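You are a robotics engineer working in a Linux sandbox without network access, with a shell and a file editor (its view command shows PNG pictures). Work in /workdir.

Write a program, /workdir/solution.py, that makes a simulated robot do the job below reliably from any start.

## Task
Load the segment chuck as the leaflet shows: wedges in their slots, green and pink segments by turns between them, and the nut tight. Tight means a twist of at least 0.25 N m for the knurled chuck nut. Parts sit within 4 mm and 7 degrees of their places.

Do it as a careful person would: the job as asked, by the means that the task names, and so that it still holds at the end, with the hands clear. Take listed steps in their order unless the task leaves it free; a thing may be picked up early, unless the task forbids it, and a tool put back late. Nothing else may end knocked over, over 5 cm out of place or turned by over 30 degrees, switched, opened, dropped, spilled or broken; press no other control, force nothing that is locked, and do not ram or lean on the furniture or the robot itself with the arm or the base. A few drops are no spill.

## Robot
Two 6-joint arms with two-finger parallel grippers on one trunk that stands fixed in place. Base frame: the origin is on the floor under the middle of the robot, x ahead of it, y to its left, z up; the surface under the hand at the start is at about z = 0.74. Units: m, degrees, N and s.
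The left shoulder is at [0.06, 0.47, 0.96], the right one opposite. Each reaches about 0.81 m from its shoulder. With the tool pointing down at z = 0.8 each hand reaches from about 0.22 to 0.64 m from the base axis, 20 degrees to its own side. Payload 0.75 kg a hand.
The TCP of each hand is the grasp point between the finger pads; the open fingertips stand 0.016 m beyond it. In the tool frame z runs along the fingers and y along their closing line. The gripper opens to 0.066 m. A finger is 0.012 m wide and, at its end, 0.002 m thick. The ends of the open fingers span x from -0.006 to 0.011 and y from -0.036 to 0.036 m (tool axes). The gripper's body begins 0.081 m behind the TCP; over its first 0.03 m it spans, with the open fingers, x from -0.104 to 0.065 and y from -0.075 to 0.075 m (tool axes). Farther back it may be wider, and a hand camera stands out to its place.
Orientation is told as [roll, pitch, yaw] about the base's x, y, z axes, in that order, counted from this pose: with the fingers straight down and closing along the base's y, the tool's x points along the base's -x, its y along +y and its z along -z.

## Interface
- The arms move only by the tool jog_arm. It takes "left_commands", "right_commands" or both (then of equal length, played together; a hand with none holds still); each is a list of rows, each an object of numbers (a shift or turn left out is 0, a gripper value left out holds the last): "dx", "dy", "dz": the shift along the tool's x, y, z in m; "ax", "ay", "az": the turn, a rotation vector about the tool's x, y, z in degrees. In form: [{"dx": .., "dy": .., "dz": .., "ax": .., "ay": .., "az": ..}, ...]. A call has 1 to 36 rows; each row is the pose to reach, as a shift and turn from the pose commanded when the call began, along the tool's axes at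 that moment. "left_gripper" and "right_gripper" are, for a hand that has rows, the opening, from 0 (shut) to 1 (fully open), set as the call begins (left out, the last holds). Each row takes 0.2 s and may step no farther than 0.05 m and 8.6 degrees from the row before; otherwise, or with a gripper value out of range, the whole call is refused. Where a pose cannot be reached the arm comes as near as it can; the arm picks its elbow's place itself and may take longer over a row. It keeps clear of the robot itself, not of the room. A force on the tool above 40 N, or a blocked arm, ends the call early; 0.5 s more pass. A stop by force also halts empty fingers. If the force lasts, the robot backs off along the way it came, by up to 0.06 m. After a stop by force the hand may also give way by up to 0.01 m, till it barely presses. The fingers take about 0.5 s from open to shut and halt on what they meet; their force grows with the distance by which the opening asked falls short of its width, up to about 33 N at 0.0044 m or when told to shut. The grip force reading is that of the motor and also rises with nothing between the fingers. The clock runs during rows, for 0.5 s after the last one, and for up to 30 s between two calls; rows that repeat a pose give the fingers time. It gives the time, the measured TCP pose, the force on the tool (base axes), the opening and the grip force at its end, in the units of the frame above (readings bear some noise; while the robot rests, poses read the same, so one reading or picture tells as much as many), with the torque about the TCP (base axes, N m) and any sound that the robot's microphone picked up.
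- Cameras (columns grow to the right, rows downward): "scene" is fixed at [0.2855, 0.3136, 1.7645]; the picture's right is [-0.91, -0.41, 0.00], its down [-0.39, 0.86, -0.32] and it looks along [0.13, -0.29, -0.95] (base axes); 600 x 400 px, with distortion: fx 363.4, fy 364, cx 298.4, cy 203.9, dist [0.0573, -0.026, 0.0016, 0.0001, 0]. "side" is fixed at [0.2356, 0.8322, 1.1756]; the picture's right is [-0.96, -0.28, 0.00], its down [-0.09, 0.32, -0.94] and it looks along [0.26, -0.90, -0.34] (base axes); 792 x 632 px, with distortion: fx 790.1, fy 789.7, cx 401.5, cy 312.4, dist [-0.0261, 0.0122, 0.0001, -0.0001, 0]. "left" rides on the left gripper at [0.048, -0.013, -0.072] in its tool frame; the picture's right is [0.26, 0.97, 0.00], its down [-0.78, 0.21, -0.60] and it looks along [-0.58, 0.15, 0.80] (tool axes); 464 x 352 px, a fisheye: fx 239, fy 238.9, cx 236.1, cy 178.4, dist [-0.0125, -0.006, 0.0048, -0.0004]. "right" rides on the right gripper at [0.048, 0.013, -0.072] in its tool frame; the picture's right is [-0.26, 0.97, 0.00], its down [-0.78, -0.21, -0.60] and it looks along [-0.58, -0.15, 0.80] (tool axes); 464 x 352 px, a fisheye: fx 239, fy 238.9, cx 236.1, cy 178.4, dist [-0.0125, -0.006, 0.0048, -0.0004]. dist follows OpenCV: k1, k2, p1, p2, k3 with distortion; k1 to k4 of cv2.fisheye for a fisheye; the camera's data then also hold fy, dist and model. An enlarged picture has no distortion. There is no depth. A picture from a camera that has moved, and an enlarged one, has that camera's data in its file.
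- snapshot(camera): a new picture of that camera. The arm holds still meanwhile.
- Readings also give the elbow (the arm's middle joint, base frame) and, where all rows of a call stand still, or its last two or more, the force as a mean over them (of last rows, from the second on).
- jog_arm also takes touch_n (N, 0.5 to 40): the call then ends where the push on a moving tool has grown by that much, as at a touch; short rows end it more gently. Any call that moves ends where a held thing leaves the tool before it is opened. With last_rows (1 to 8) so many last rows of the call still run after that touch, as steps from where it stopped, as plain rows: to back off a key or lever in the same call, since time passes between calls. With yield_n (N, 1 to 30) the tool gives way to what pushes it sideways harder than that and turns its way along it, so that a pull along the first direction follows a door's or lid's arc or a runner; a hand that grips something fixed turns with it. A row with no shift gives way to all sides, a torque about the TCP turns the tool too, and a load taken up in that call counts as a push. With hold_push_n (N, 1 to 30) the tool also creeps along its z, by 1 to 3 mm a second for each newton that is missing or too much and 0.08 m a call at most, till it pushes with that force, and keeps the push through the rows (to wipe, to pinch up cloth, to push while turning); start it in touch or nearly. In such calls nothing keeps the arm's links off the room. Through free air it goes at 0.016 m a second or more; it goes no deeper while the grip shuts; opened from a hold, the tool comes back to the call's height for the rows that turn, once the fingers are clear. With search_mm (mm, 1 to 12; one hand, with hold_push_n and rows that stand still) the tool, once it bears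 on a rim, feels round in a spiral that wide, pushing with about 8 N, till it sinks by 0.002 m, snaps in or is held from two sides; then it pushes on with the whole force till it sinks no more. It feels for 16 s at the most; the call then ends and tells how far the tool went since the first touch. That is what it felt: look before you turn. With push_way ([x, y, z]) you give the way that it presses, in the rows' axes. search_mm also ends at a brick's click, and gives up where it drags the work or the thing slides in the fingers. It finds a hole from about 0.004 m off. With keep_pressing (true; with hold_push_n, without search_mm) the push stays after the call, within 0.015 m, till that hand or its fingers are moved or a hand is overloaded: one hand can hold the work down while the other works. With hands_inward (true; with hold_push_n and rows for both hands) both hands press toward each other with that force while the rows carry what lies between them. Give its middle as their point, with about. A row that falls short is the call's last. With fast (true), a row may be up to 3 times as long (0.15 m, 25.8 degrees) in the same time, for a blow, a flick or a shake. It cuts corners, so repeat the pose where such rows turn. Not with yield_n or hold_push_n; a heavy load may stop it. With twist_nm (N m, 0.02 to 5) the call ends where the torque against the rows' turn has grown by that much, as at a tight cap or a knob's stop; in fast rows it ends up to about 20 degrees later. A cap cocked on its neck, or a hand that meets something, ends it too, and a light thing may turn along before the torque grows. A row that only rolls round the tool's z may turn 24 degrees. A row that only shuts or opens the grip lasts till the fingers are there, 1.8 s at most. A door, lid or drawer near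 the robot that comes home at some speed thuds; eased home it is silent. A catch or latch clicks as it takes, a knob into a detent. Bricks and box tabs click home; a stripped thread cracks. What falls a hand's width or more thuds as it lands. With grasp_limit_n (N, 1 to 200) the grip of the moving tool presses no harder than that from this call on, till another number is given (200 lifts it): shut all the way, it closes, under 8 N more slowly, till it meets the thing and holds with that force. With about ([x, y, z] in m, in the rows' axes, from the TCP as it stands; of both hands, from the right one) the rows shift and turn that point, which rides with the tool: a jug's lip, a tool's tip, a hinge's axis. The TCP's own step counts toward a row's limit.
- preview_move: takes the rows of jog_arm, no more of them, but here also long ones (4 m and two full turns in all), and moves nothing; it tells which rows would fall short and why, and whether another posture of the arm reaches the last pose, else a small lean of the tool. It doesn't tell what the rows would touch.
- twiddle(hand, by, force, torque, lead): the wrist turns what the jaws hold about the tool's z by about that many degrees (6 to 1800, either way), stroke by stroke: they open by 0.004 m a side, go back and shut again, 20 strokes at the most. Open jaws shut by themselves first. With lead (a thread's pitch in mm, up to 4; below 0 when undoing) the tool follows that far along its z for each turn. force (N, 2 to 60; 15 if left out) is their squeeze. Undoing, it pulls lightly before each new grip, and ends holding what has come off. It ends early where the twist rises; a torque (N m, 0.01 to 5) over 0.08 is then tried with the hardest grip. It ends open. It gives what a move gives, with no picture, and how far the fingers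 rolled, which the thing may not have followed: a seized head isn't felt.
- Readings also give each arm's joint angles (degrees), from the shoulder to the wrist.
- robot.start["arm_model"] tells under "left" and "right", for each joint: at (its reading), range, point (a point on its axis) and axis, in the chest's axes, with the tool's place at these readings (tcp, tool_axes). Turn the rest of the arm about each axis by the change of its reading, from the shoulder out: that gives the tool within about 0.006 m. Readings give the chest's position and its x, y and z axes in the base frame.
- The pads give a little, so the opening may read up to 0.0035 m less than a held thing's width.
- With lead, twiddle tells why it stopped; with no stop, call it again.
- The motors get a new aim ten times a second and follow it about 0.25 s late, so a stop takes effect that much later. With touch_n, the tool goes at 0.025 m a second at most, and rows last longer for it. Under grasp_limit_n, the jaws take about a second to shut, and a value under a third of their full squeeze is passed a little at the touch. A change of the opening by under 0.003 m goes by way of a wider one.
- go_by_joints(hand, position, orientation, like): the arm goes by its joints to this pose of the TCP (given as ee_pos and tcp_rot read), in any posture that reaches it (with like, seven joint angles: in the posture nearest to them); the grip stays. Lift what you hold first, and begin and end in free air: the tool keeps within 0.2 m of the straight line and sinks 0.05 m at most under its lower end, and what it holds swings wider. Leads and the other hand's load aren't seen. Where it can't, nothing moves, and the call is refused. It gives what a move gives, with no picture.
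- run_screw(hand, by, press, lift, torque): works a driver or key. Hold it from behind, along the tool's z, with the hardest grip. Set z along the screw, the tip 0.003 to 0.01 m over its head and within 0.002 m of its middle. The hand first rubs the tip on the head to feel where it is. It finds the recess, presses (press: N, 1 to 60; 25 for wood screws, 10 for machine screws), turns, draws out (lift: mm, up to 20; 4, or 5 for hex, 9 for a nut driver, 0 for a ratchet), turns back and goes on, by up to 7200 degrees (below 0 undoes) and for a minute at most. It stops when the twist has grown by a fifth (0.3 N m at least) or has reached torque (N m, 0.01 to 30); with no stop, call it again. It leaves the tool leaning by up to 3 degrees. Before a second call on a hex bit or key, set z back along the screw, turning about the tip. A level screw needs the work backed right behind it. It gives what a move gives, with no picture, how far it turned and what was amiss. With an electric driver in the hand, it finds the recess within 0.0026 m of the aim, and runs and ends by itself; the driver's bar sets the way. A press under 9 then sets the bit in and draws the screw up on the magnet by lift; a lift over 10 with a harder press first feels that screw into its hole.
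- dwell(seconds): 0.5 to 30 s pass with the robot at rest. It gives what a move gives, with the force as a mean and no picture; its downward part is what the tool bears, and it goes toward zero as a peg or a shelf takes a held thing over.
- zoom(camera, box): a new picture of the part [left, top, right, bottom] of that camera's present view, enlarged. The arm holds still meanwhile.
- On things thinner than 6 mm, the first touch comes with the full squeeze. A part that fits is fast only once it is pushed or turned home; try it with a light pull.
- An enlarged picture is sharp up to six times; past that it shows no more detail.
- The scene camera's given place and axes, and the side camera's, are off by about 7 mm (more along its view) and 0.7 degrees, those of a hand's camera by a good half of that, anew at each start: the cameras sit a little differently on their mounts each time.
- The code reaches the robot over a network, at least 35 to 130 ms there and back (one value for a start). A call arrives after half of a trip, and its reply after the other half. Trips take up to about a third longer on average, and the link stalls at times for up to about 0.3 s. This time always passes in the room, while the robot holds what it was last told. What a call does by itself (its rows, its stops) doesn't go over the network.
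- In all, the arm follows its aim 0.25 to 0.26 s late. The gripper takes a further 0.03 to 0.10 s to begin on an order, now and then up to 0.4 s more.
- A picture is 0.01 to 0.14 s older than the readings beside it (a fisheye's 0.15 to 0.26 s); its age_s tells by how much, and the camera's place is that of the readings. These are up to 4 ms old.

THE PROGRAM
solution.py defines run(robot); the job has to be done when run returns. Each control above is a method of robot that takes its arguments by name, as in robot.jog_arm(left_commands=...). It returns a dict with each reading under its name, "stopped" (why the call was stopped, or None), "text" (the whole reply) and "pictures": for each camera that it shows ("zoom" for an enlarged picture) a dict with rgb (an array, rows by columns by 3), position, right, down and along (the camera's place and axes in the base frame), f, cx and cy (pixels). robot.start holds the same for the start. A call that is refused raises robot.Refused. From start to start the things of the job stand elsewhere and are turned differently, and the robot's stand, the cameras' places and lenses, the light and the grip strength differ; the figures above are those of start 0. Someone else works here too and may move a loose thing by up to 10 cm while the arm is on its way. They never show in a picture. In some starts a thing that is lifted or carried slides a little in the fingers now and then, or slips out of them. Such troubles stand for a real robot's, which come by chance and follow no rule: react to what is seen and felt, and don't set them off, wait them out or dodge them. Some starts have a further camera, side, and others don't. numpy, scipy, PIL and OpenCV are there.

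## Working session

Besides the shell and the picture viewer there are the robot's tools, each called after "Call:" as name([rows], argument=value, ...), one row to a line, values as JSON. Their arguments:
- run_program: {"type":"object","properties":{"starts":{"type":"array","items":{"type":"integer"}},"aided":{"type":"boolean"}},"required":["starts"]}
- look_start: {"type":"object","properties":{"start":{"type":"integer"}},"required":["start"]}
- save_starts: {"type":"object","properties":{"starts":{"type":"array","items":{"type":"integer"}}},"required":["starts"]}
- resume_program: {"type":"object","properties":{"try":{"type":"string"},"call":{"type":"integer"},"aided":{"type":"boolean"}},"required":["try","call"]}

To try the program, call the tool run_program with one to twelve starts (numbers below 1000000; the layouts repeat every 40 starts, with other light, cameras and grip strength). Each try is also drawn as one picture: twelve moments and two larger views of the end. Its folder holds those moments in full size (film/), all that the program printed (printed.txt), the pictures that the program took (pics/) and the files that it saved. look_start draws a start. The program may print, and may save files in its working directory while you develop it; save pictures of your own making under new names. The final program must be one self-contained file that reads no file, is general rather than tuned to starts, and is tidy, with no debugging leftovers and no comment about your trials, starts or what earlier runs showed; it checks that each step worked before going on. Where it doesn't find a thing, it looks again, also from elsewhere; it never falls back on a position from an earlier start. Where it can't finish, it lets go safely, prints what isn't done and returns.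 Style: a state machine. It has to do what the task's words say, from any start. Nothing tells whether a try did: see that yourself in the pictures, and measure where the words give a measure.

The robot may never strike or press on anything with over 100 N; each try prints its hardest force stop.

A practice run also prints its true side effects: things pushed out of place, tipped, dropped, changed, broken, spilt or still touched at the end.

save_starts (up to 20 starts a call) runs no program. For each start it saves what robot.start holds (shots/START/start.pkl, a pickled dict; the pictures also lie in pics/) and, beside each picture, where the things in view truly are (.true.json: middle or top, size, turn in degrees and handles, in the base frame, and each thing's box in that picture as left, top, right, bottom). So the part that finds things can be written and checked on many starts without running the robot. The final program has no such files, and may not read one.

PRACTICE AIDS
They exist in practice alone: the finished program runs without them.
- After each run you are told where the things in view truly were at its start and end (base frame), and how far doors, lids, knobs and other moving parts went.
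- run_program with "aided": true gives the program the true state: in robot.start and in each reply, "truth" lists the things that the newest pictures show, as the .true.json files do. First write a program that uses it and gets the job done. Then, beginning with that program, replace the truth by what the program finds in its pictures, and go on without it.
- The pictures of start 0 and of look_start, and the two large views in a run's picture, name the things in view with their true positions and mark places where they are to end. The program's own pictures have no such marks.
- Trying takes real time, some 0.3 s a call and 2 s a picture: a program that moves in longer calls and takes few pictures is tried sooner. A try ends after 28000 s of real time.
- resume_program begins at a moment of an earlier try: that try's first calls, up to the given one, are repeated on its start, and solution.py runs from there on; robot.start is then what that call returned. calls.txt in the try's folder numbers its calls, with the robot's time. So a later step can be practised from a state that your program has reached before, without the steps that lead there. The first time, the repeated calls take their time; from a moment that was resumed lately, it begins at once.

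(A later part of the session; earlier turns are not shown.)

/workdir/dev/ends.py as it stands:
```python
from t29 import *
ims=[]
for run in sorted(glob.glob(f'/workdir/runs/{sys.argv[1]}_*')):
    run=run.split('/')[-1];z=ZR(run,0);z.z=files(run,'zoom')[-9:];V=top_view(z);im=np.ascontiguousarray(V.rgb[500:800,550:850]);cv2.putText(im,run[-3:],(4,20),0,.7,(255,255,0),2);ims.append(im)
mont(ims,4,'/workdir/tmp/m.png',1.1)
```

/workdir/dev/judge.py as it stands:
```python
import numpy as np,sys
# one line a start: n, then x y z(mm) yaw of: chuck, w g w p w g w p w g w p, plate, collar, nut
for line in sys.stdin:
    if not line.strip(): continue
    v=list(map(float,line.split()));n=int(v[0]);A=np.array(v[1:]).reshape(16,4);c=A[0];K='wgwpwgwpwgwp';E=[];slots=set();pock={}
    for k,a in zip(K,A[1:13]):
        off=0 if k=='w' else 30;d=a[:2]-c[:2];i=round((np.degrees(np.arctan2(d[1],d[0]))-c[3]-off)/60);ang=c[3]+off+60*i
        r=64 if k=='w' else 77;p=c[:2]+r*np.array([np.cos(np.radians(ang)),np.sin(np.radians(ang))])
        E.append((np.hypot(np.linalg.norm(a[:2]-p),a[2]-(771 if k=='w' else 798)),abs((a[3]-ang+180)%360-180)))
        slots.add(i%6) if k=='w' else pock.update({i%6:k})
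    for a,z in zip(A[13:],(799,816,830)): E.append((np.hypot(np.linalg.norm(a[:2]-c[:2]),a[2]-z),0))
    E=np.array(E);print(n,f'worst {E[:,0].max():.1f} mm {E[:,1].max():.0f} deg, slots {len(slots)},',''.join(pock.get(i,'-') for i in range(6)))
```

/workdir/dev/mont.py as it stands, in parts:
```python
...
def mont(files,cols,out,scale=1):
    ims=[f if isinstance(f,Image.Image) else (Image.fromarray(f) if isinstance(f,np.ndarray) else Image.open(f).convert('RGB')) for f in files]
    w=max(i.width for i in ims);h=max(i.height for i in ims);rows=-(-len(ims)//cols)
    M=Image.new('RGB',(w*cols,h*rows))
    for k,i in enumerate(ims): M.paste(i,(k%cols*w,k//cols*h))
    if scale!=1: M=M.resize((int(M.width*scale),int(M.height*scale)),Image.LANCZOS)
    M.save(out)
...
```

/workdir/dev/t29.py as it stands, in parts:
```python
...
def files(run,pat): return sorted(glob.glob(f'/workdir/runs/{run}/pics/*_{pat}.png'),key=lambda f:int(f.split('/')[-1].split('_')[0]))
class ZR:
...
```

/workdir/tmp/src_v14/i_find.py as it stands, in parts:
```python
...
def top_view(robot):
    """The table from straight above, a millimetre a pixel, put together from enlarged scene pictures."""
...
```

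```bash
cd /workdir && python3 dev/judge.py <<'E'
396 557 0 0 0 0 0 0 0 0 0 0 0 0 0 0 0 0 0 0 0 0 0 0 0 0 0 0 0 0 0 0 0 0 0 0 0 0 0 0 0 0 0 0 0 0 0 0 0 0 0 0 0 0 0 0 0 0 0 0 0 0 0 0 0
E
echo "(above: sanity check that a bad state is flagged)"; python3 dev/judge.py <<'E'
396 387 -40 787 -179 419 15 771 61 456 -77 798 -29 354 15 771 121 390 -117 798 -89 451 -39 771 1 321 -81 798 -149 357 -96 771 -119 454 -1 798 31 323 -42 771 -178 387 36 798 91 420 -95 771 -58 320 -4 798 151 388 -41 799 -122 388 -41 816 -39 387 -40 830 162
397 353 -20 787 -101 414 1 771 18 304 -78 798 -131 365 43 771 80 380 -92 798 -71 304 22 771 140 429 -34 798 -10 402 -61 771 -40 277 -7 798 169 293 -41 771 -160 328 53 798 109 342 -83 771 -101 405 38 798 49 353 -20 799 -27 354 -19 816 -48 353 -20 830 -148
398 362 -2 787 -88 360 63 771 92 439 1 798 2 416 32 771 32 404 -67 798 -58 305 29 771 152 327 -71 798 -118 419 -31 771 -27 399 66 798 62 365 -66 771 -88 322 64 798 122 308 -35 771 -147 285 -5 798 -178 361 -2 799 17 362 -1 816 148 362 -2 830 -65
399 384 -32 787 -4 420 21 771 56 315 -68 798 -154 356 25 771 116 454 1 798 26 349 -86 771 -123 389 44 798 87 448 -37 771 -4 320 10 798 146 413 -90 771 -64 449 -75 798 -34 321 -28 771 176 380 -109 798 -94 384 -32 799 -101 383 -33 816 0 384 -32 830 118
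400 354 -3 787 -78 402 39 771 41 429 12 798 12 415 -23 771 -18 379 69 798 71 341 59 771 102 331 -77 798 -108 307 -47 771 -138 405 -60 798 -48 293 16 771 162 302 53 798 131 368 -66 771 -78 279 -21 798 -168 353 -4 799 -124 353 -3 816 0 354 -3 830 -118
401 364 -13 787 -141 374 -76 771 -81 315 46 798 129 353 51 771 99 413 -72 798 -51 413 27 771 39 337 -85 798 -112 303 10 771 159 391 59 798 69 424 -36 771 -20 439 -1 798 9 314 -53 771 -141 287 -26 798 -171 364 -13 799 60 364 -12 816 125 364 -13 830 39
402 344 -14 787 -113 369 46 771 67 283 -61 798 -144 319 -73 771 -113 272 15 798 157 305 38 771 127 416 -43 798 -22 408 -6 771 7 354 -90 798 -83 383 -65 771 -52 334 63 798 97 280 -22 771 -173 406 32 798 37 344 -14 799 180 344 -13 816 146 344 -14 830 125
403 381 -39 787 -94 439 -11 771 27 425 25 798 57 386 25 771 86 457 -45 798 -4 434 -75 771 -33 416 -109 798 -63 377 -102 771 -92 339 -104 798 -123 324 -68 771 -153 303 -36 798 176 328 -3 771 147 347 30 798 117 381 -40 799 -46 381 -39 816 -53 381 -39 830 -51
404 350 -6 787 -90 350 58 771 90 312 61 798 119 406 -38 771 -30 390 59 798 60 295 26 771 150 312 -74 798 -120 406 25 771 30 274 -7 798 179 296 -38 771 -150 428 -7 798 0 351 -70 771 -89 390 -73 798 -60 350 -7 799 66 351 -6 816 21 350 -6 830 112
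405 360 -15 787 122 390 41 771 62 292 21 798 152 326 39 771 122 295 -58 798 -148 330 -72 771 -117 363 -93 798 -88 424 -13 771 2 358 62 798 92 296 -17 771 -177 426 25 798 32 393 -69 771 -58 429 -51 798 -28 360 -15 799 -125 360 -14 816 131 360 -15 830 -121
406 337 -7 787 81 397 17 771 21 290 -68 798 -128 328 -70 771 -98 261 3 798 171 288 34 771 141 413 -18 798 -9 348 57 771 82 367 -78 798 -69 388 -47 771 -38 310 64 798 111 279 -30 771 -157 386 53 798 51 337 -6 799 34 337 -6 816 158 337 -7 830 -98
407 353 10 787 22 413 34 771 22 324 81 798 112 404 -30 771 -38 401 70 798 52 302 49 771 142 430 -1 798 -8 344 -54 771 -98 277 20 798 172 361 73 771 82 306 -52 798 -128 294 -14 771 -158 382 -62 798 -68 353 9 799 39 353 10 816 -15 353 10 830 -98
E
cd dev && python3 ends.py 046 && echo ok; sed -n 1,30p drops.py; echo ----; sed -n 1,30p slips.py
```

```text
396 worst 999.6 mm 180 deg, slots 1, --p---
(above: sanity check that a bad state is flagged)
396 worst 1.7 mm 1 deg, slots 6, gpgpgp
397 worst 2.1 mm 1 deg, slots 6, pgpgpg
398 worst 1.5 mm 1 deg, slots 6, pgpgpg
399 worst 2.3 mm 1 deg, slots 6, pgpgpg
400 worst 2.0 mm 1 deg, slots 6, pgpgpg
401 worst 1.3 mm 1 deg, slots 6, gpgpgp
402 worst 1.6 mm 1 deg, slots 6, pgpgpg
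403 worst 2.7 mm 2 deg, slots 6, gpgpgp
404 worst 2.3 mm 1 deg, slots 6, pgpgpg
405 worst 2.2 mm 1 deg, slots 6, gpgpgp
406 worst 2.6 mm 2 deg, slots 6, gpgpgp
407 worst 1.4 mm 0 deg, slots 6, pgpgpg
ok
LIMIT=2300
import random as _random
_D=dict(n=0,rng=None,done=set())
_travel0=Job.travel
def _travel1(s,arm,goal,gap=None):
    if _D['rng'] is None: _D['rng']=_random.Random(int(abs(s.robot.start['left_ee_pos'][0])*1e4))
    g=_D['rng'];key=len(s.bench.seated)
    if arm.load and key not in _D['done']:
        _D['done'].add(key)
        if g.random()<DROP_P.get(arm.load.kind,0):
            for o in s.arms:
                if o is not arm: s.park(o)
            P=arm.path(route(arm,s.bench,goal),FAST);k=g.randrange(2,len(P))
            arm.follow(P[:k]);T=arm.tool@arm.load.T
            print(f'DROP {arm.load.kind} row {k}/{len(P)} foot {(T[2,3]-.74)*1e3:.0f} r {norm((T-s.bench.chuck.T)[:2,3])*1e3:.0f}')
            arm.follow((P[k:k+2]),arm.gap+.012);arm.grip(0);arm.grip(0)
            raise Trouble('dropped')
    return _travel0(s,arm,goal,gap)
Job.travel=_travel1
DROP_P=dict(wedge=.3,green=.3,pink=.3,plate=.4,collar=.4,nut=.4)
----
import pickle,glob,re,sys,numpy as np
for run in sorted(sum((glob.glob(f'/workdir/runs/{p}_*') for p in sys.argv[1:]),[])):
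    try: L=pickle.load(open(run+'/log.pkl','rb'))
    except Exception: continue
    g=None
    for i,(n,k,r) in enumerate(L):
        if n!='jog_arm': continue
        s='left' if 'left_commands' in k else 'right'
        if k.get(s+'_gripper')==0: g=(r['t'],np.array(r[s+'_ee_pos']),r[s+'_finger_gap'],i);lost=False
        elif s+'_gripper' in k: g=None
        if g and g[2]>.01 and not lost and (r[s+'_finger_gap']<.005 or 'left the tool' in (r.get('stopped') or '')):
            lost=True;p=np.array(r[s+'_ee_pos'])
            print(run[14:],i,s[0],f'w{g[2]*1e3:.0f} dt {r["t"]-g[0]:.1f} calls {i-g[3]} dz {(p-g[1])[2]*1e3:.0f} dxy {np.linalg.norm((p-g[1])[:2])*1e3:.0f} gap {r[s+"_finger_gap"]*1e3:.0f}',(r.get('stopped') or '')[:18],'thud' in r['text'],len(k[s+'_commands']))
```

View /workdir/tmp/m.png

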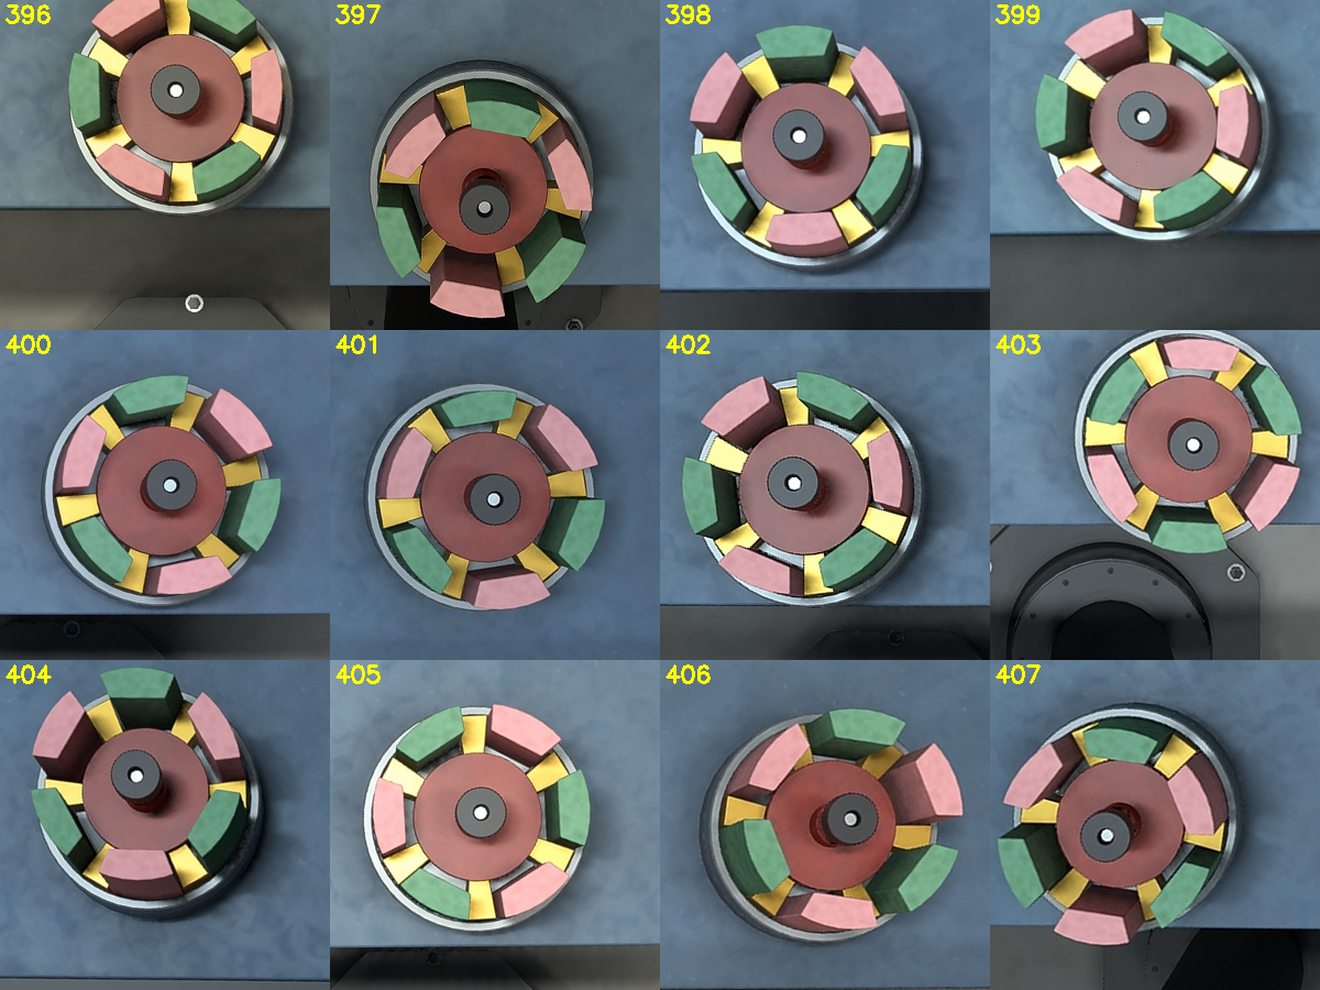

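View /workdir/runs/046_start404/film.png

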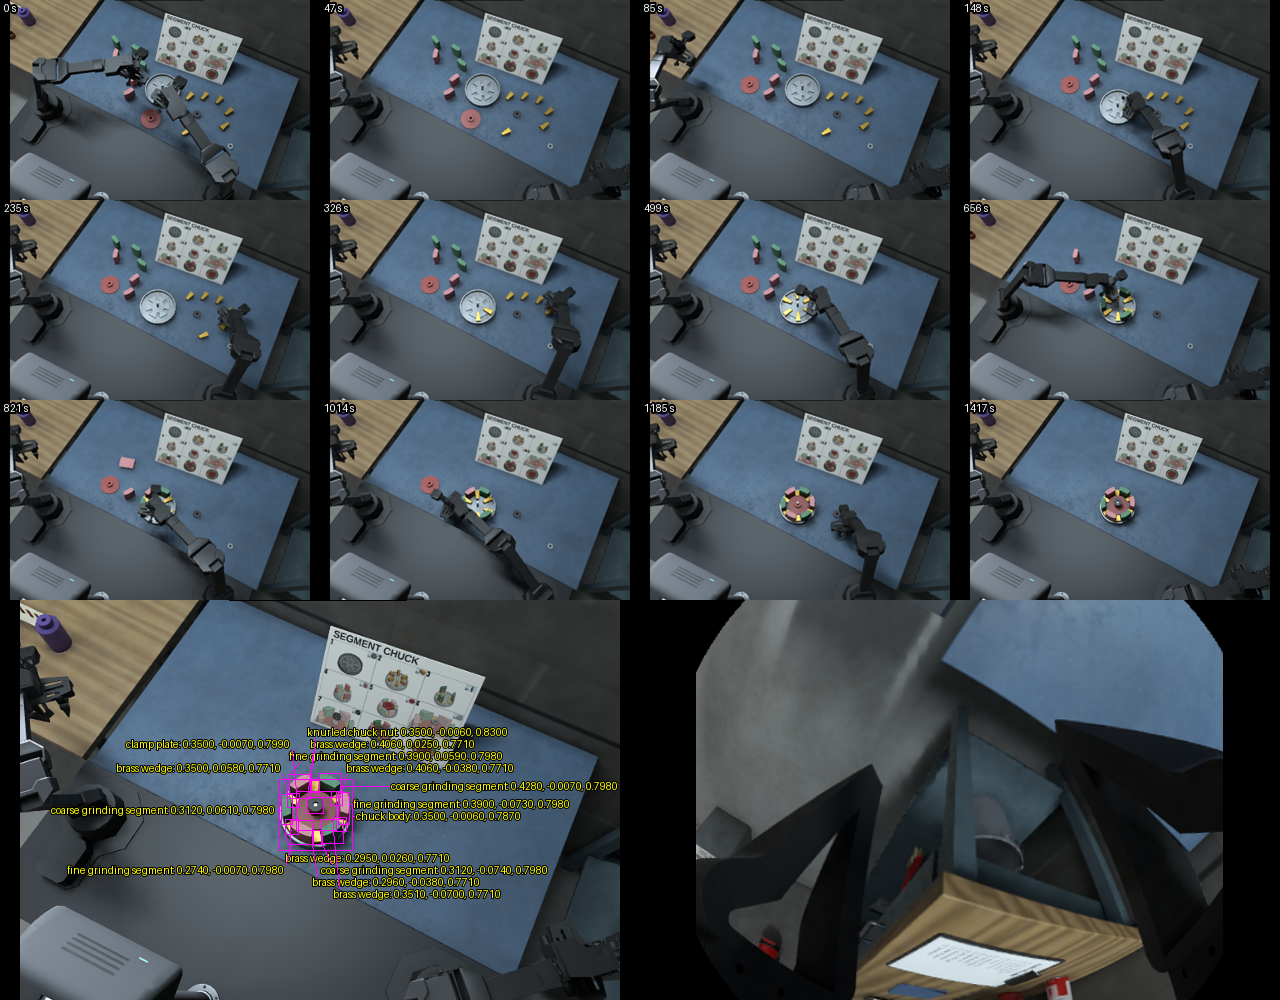

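```bash
cd /workdir && for s in 396 399 403 404 406; do echo == $s; grep -n -i -E "left the tool|thud|stopped" runs/046_start$s/calls.txt | cut -c1-220 | head -12; ls runs/046_start$s/pics | grep -c zoom.png; done; head -5 runs/046_start404/calls.txt | cut -c1-200; grep -l -i thud runs/046_*/calls.txt runs/045_*/calls.txt; sed -n 1,40p dev/t29.py; grep -n "def top_view" -A25 solution.py | head -50
```

```text
== 396
63
== 399
54
== 403
63
== 404
99
== 406
63
1 5.3 s jog_arm
2 9.7 s jog_arm
3 9.8 s zoom
4 10.1 s zoom
5 10.3 s zoom
from ld import *
import ld
from PIL import Image
def pic(f):
    d=json.load(open(f[:-4]+'.json'));d['rgb']=np.array(Image.open(f).convert('RGB'));return d
def files(run,pat): return sorted(glob.glob(f'/workdir/runs/{run}/pics/*_{pat}.png'),key=lambda f:int(f.split('/')[-1].split('_')[0]))
class ZR:
    def __init__(s,run,k):
        s.start={'pictures':{'scene':pic(files(run,'scene')[0])}};s.z=files(run,'zoom')[9*k:9*k+9]
    def zoom(s,**k): return {'pictures':{'zoom':pic(s.z.pop(0))}}
def survey(run,k,b=None):
    b=b or Bench();V=top_view(ZR(run,k));sight=Sight(V,V.told);b.edge,b.leaflet,b.loose=sight.near_edge(),sight.find_leaflet(),[];sight.cover(b.leaflet,10)
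    ok=sight.find_chuck(b);h=find_parts([sight],b);return b,sight,h
if __name__=='__main__':
    tg=try_guess
    def logged(sights,bench,body,freedom):
        r=tg(sights,bench,body,freedom)
        if body.kind in('collar','nut'): print('  ',body.kind,(r.body.middle*1e3).round(),f'z {r.body.T[2,2]:.2f} merit {r.merit:.0f} sup {r.support:.2f}')
        return r
    ld.try_guess=logged
    b,s,h=survey(sys.argv[1],int(sys.argv[2]));print(dict(b.missing()),h)
    Image.fromarray(np.r_[s.view.rgb,np.dstack([np.uint8(s.votes['grey']*127+128)]*3)]).resize((1020,1320)).save('../tmp/m.png')
1573:def top_view(robot):
1574-    """The table from straight above, a millimetre a pixel, put together from enlarged scene pictures."""
1575-    height, width = robot.start["pictures"]["scene"]["rgb"].shape[:2]
1576-    rows, columns = np.mgrid[:880, :1360]
1577-    points = np.dstack([1.0 - rows * MM, 0.68 - columns * MM, np.full(rows.shape, TABLE_Z)])
1578-    colours, weights = 0.0, 1e-6
1579-    for corner in itertools.product((0, 0.325, 0.65), repeat=2):
1580-        box = np.r_[corner, np.add(corner, 0.35)] * (width, height, width, height)
1581-        view = View(robot.zoom(camera="scene", box=[round(side) for side in box.tolist()])["pictures"]["zoom"])
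1582-        pixels = view.project(apply(inverse(view.told), points))
1583-        weight = np.clip(np.minimum(pixels, view.size - 1 - pixels).min(-1), 0, 30)[..., None]
1584-        colours, weights = colours + sample(view.rgb, pixels, cv2.INTER_CUBIC) * weight, weights + weight
1585-    eye = view.told[:3, 3]
1586-    return View({"rgb": (colours / weights).astype(np.uint8), "f": (eye[2] - TABLE_Z) / MM, "cx": (0.68 - eye[1]) / MM,
1587-                 "cy": (1.0 - eye[0]) / MM, "position": eye, "right": -Y, "down": -X, "along": -UP})
1588-
1589-
1590-def local_mean(image, mask):
1591-    sums = [cv2.blur(np.float32(values), (401, 401)) for values in (image * mask, mask)]
1592-    return (sums[0] + 0.05 * sums[0].mean() / (sums[1].mean() + 1e-6)) / (sums[1] + 0.05)
1593-
1594-
1595-def tumbled(kind):
1596-    """Like resting, for a part that has fallen into the chuck, where it may lean any way."""
1597-    if kind in ROUND:
1598-        downs = [rot(Y * tilt) @ -UP for tilt in np.arange(0, 91, 18) * DEG]
```

View /workdir/runs/046_start399/film.png

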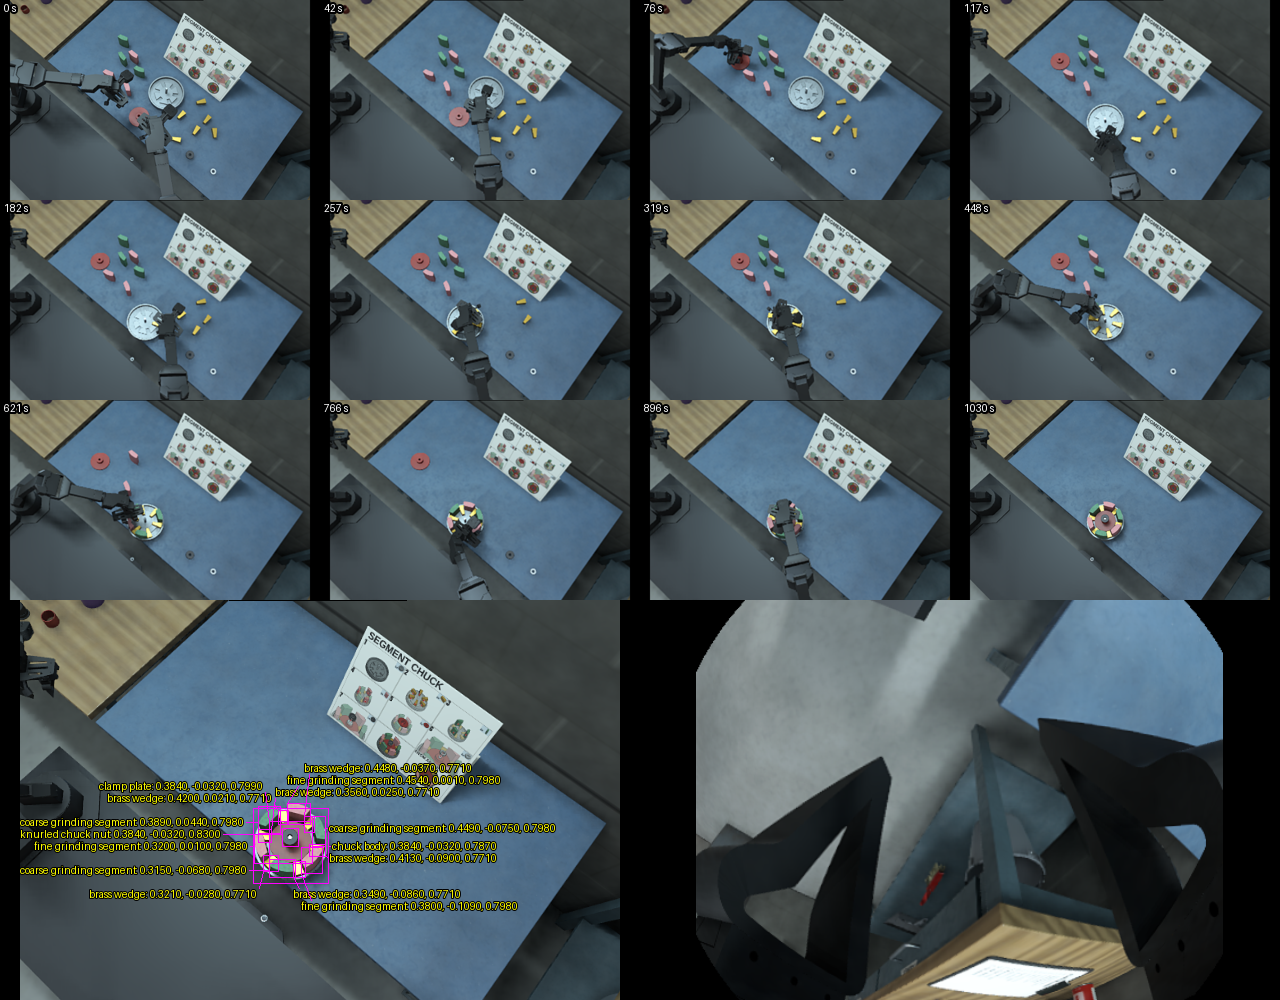

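```bash
cd /workdir/dev && cat > svall.py <<'E'
from t29 import *
ims=[]
for run in sys.argv[2:]:
    n=len(files(run,'zoom'))//9
    for k in range(n):
        V=top_view(ZR(run,k));im=np.ascontiguousarray(V.rgb[230:800,130:1230]);c=files(run,'zoom')[9*k].split('/')[-1].split('_')[0]
        cv2.putText(im,f'{run[-3:]} #{k} c{c}',(6,50),0,1.8,(255,255,0),4);ims.append(im)
mont(ims,4,sys.argv[1],.42)
E
python3 svall.py /workdir/tmp/m1.png 046_start399 046_start404; python3 svall.py /workdir/tmp/m2.png 046_start396 046_start403 046_start406; echo done
```

```text
done
```

View /workdir/tmp/m1.png

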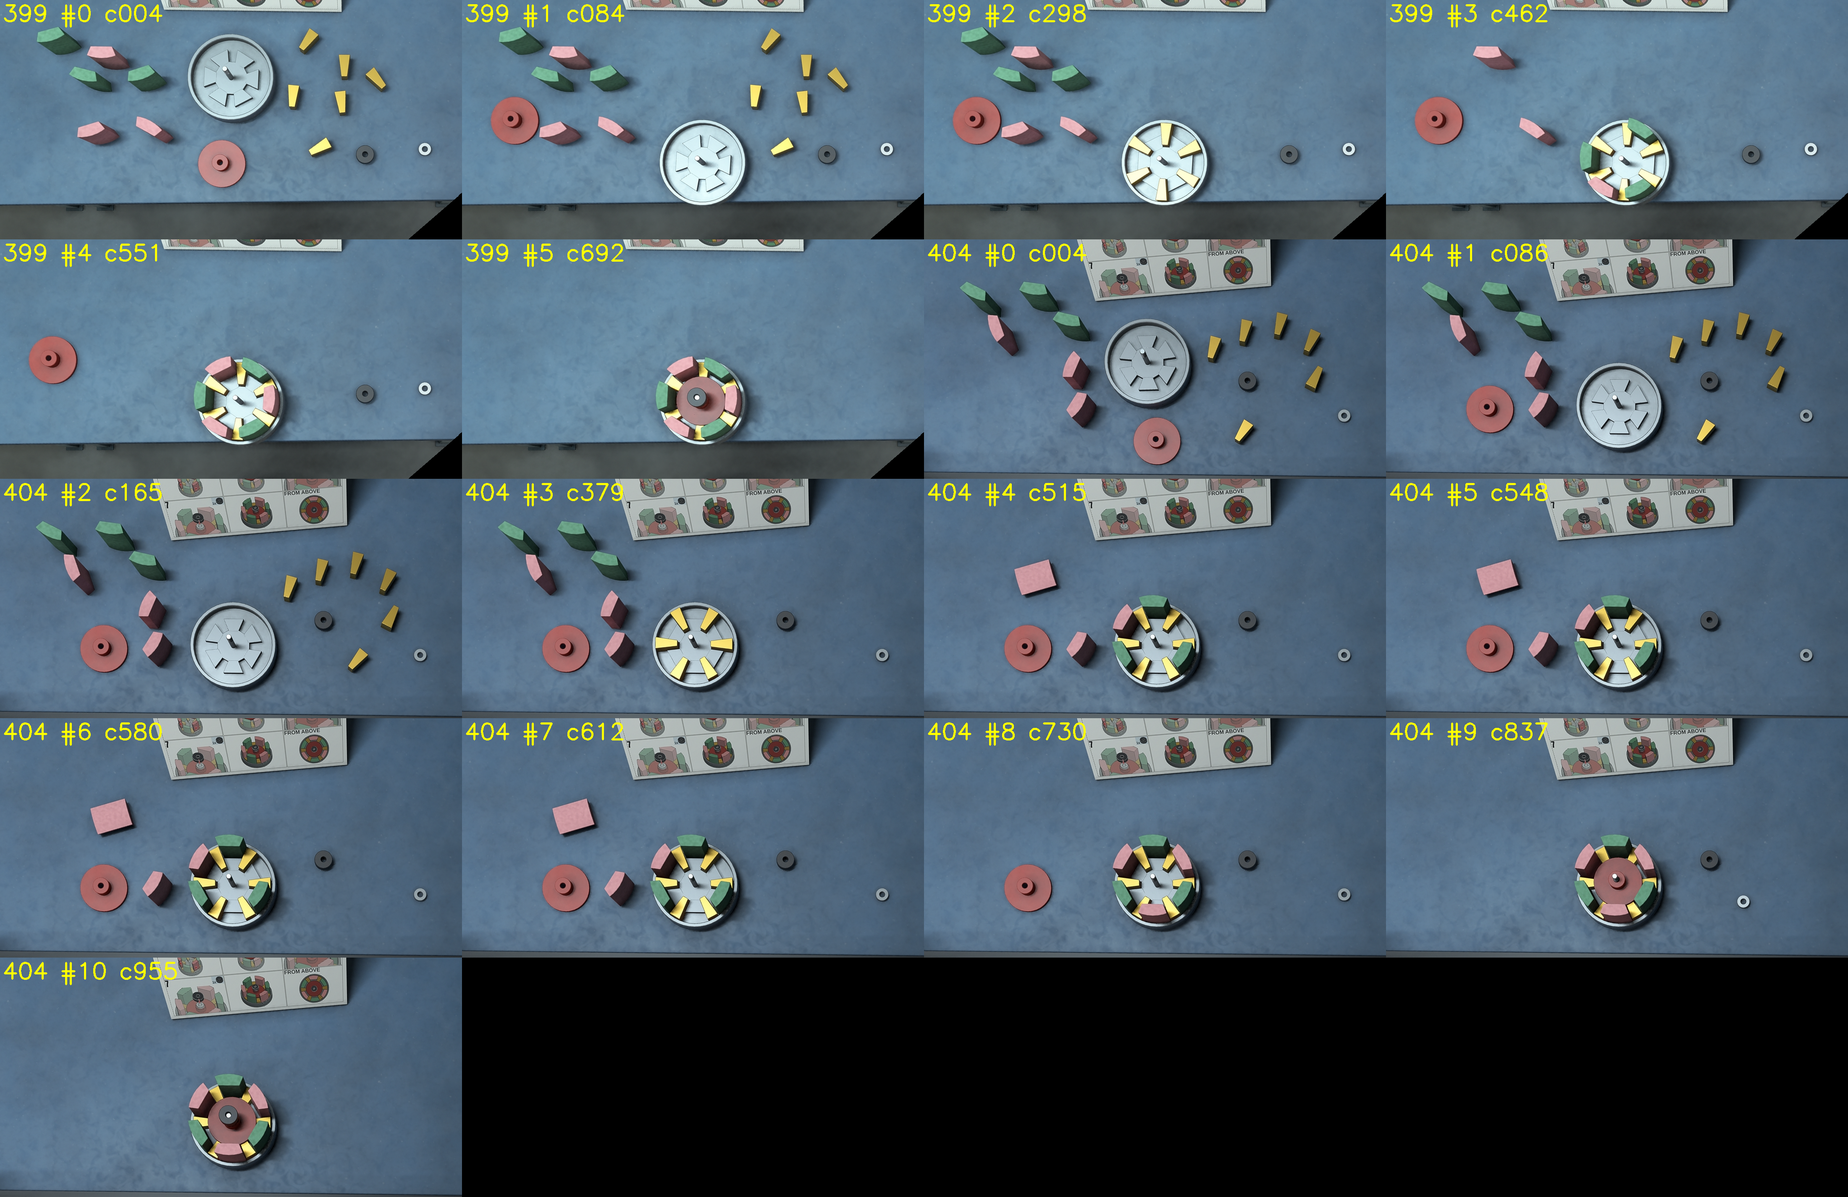

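View /workdir/tmp/m2.png

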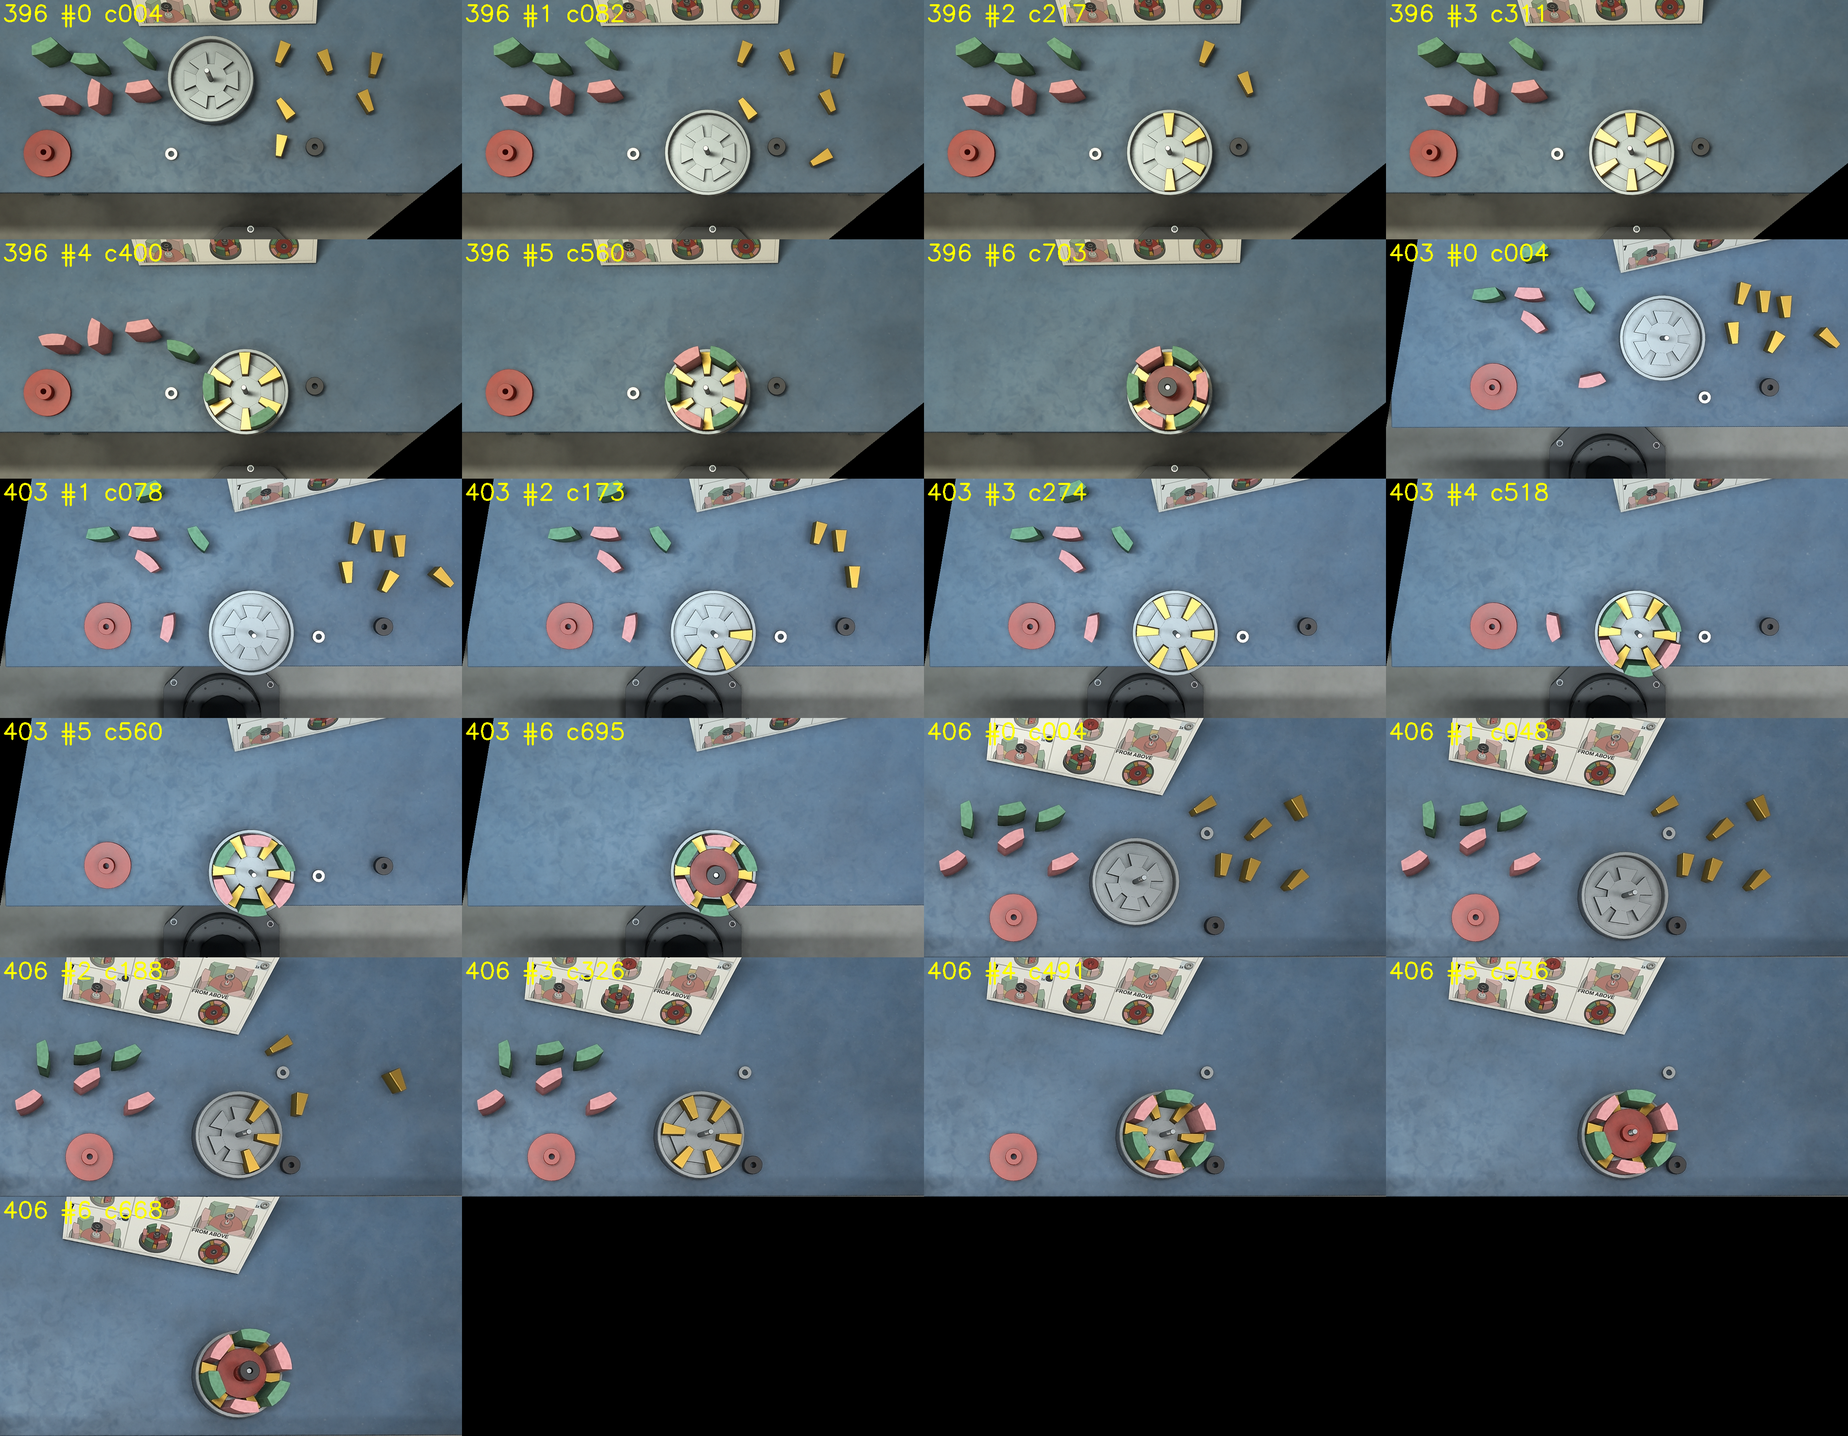

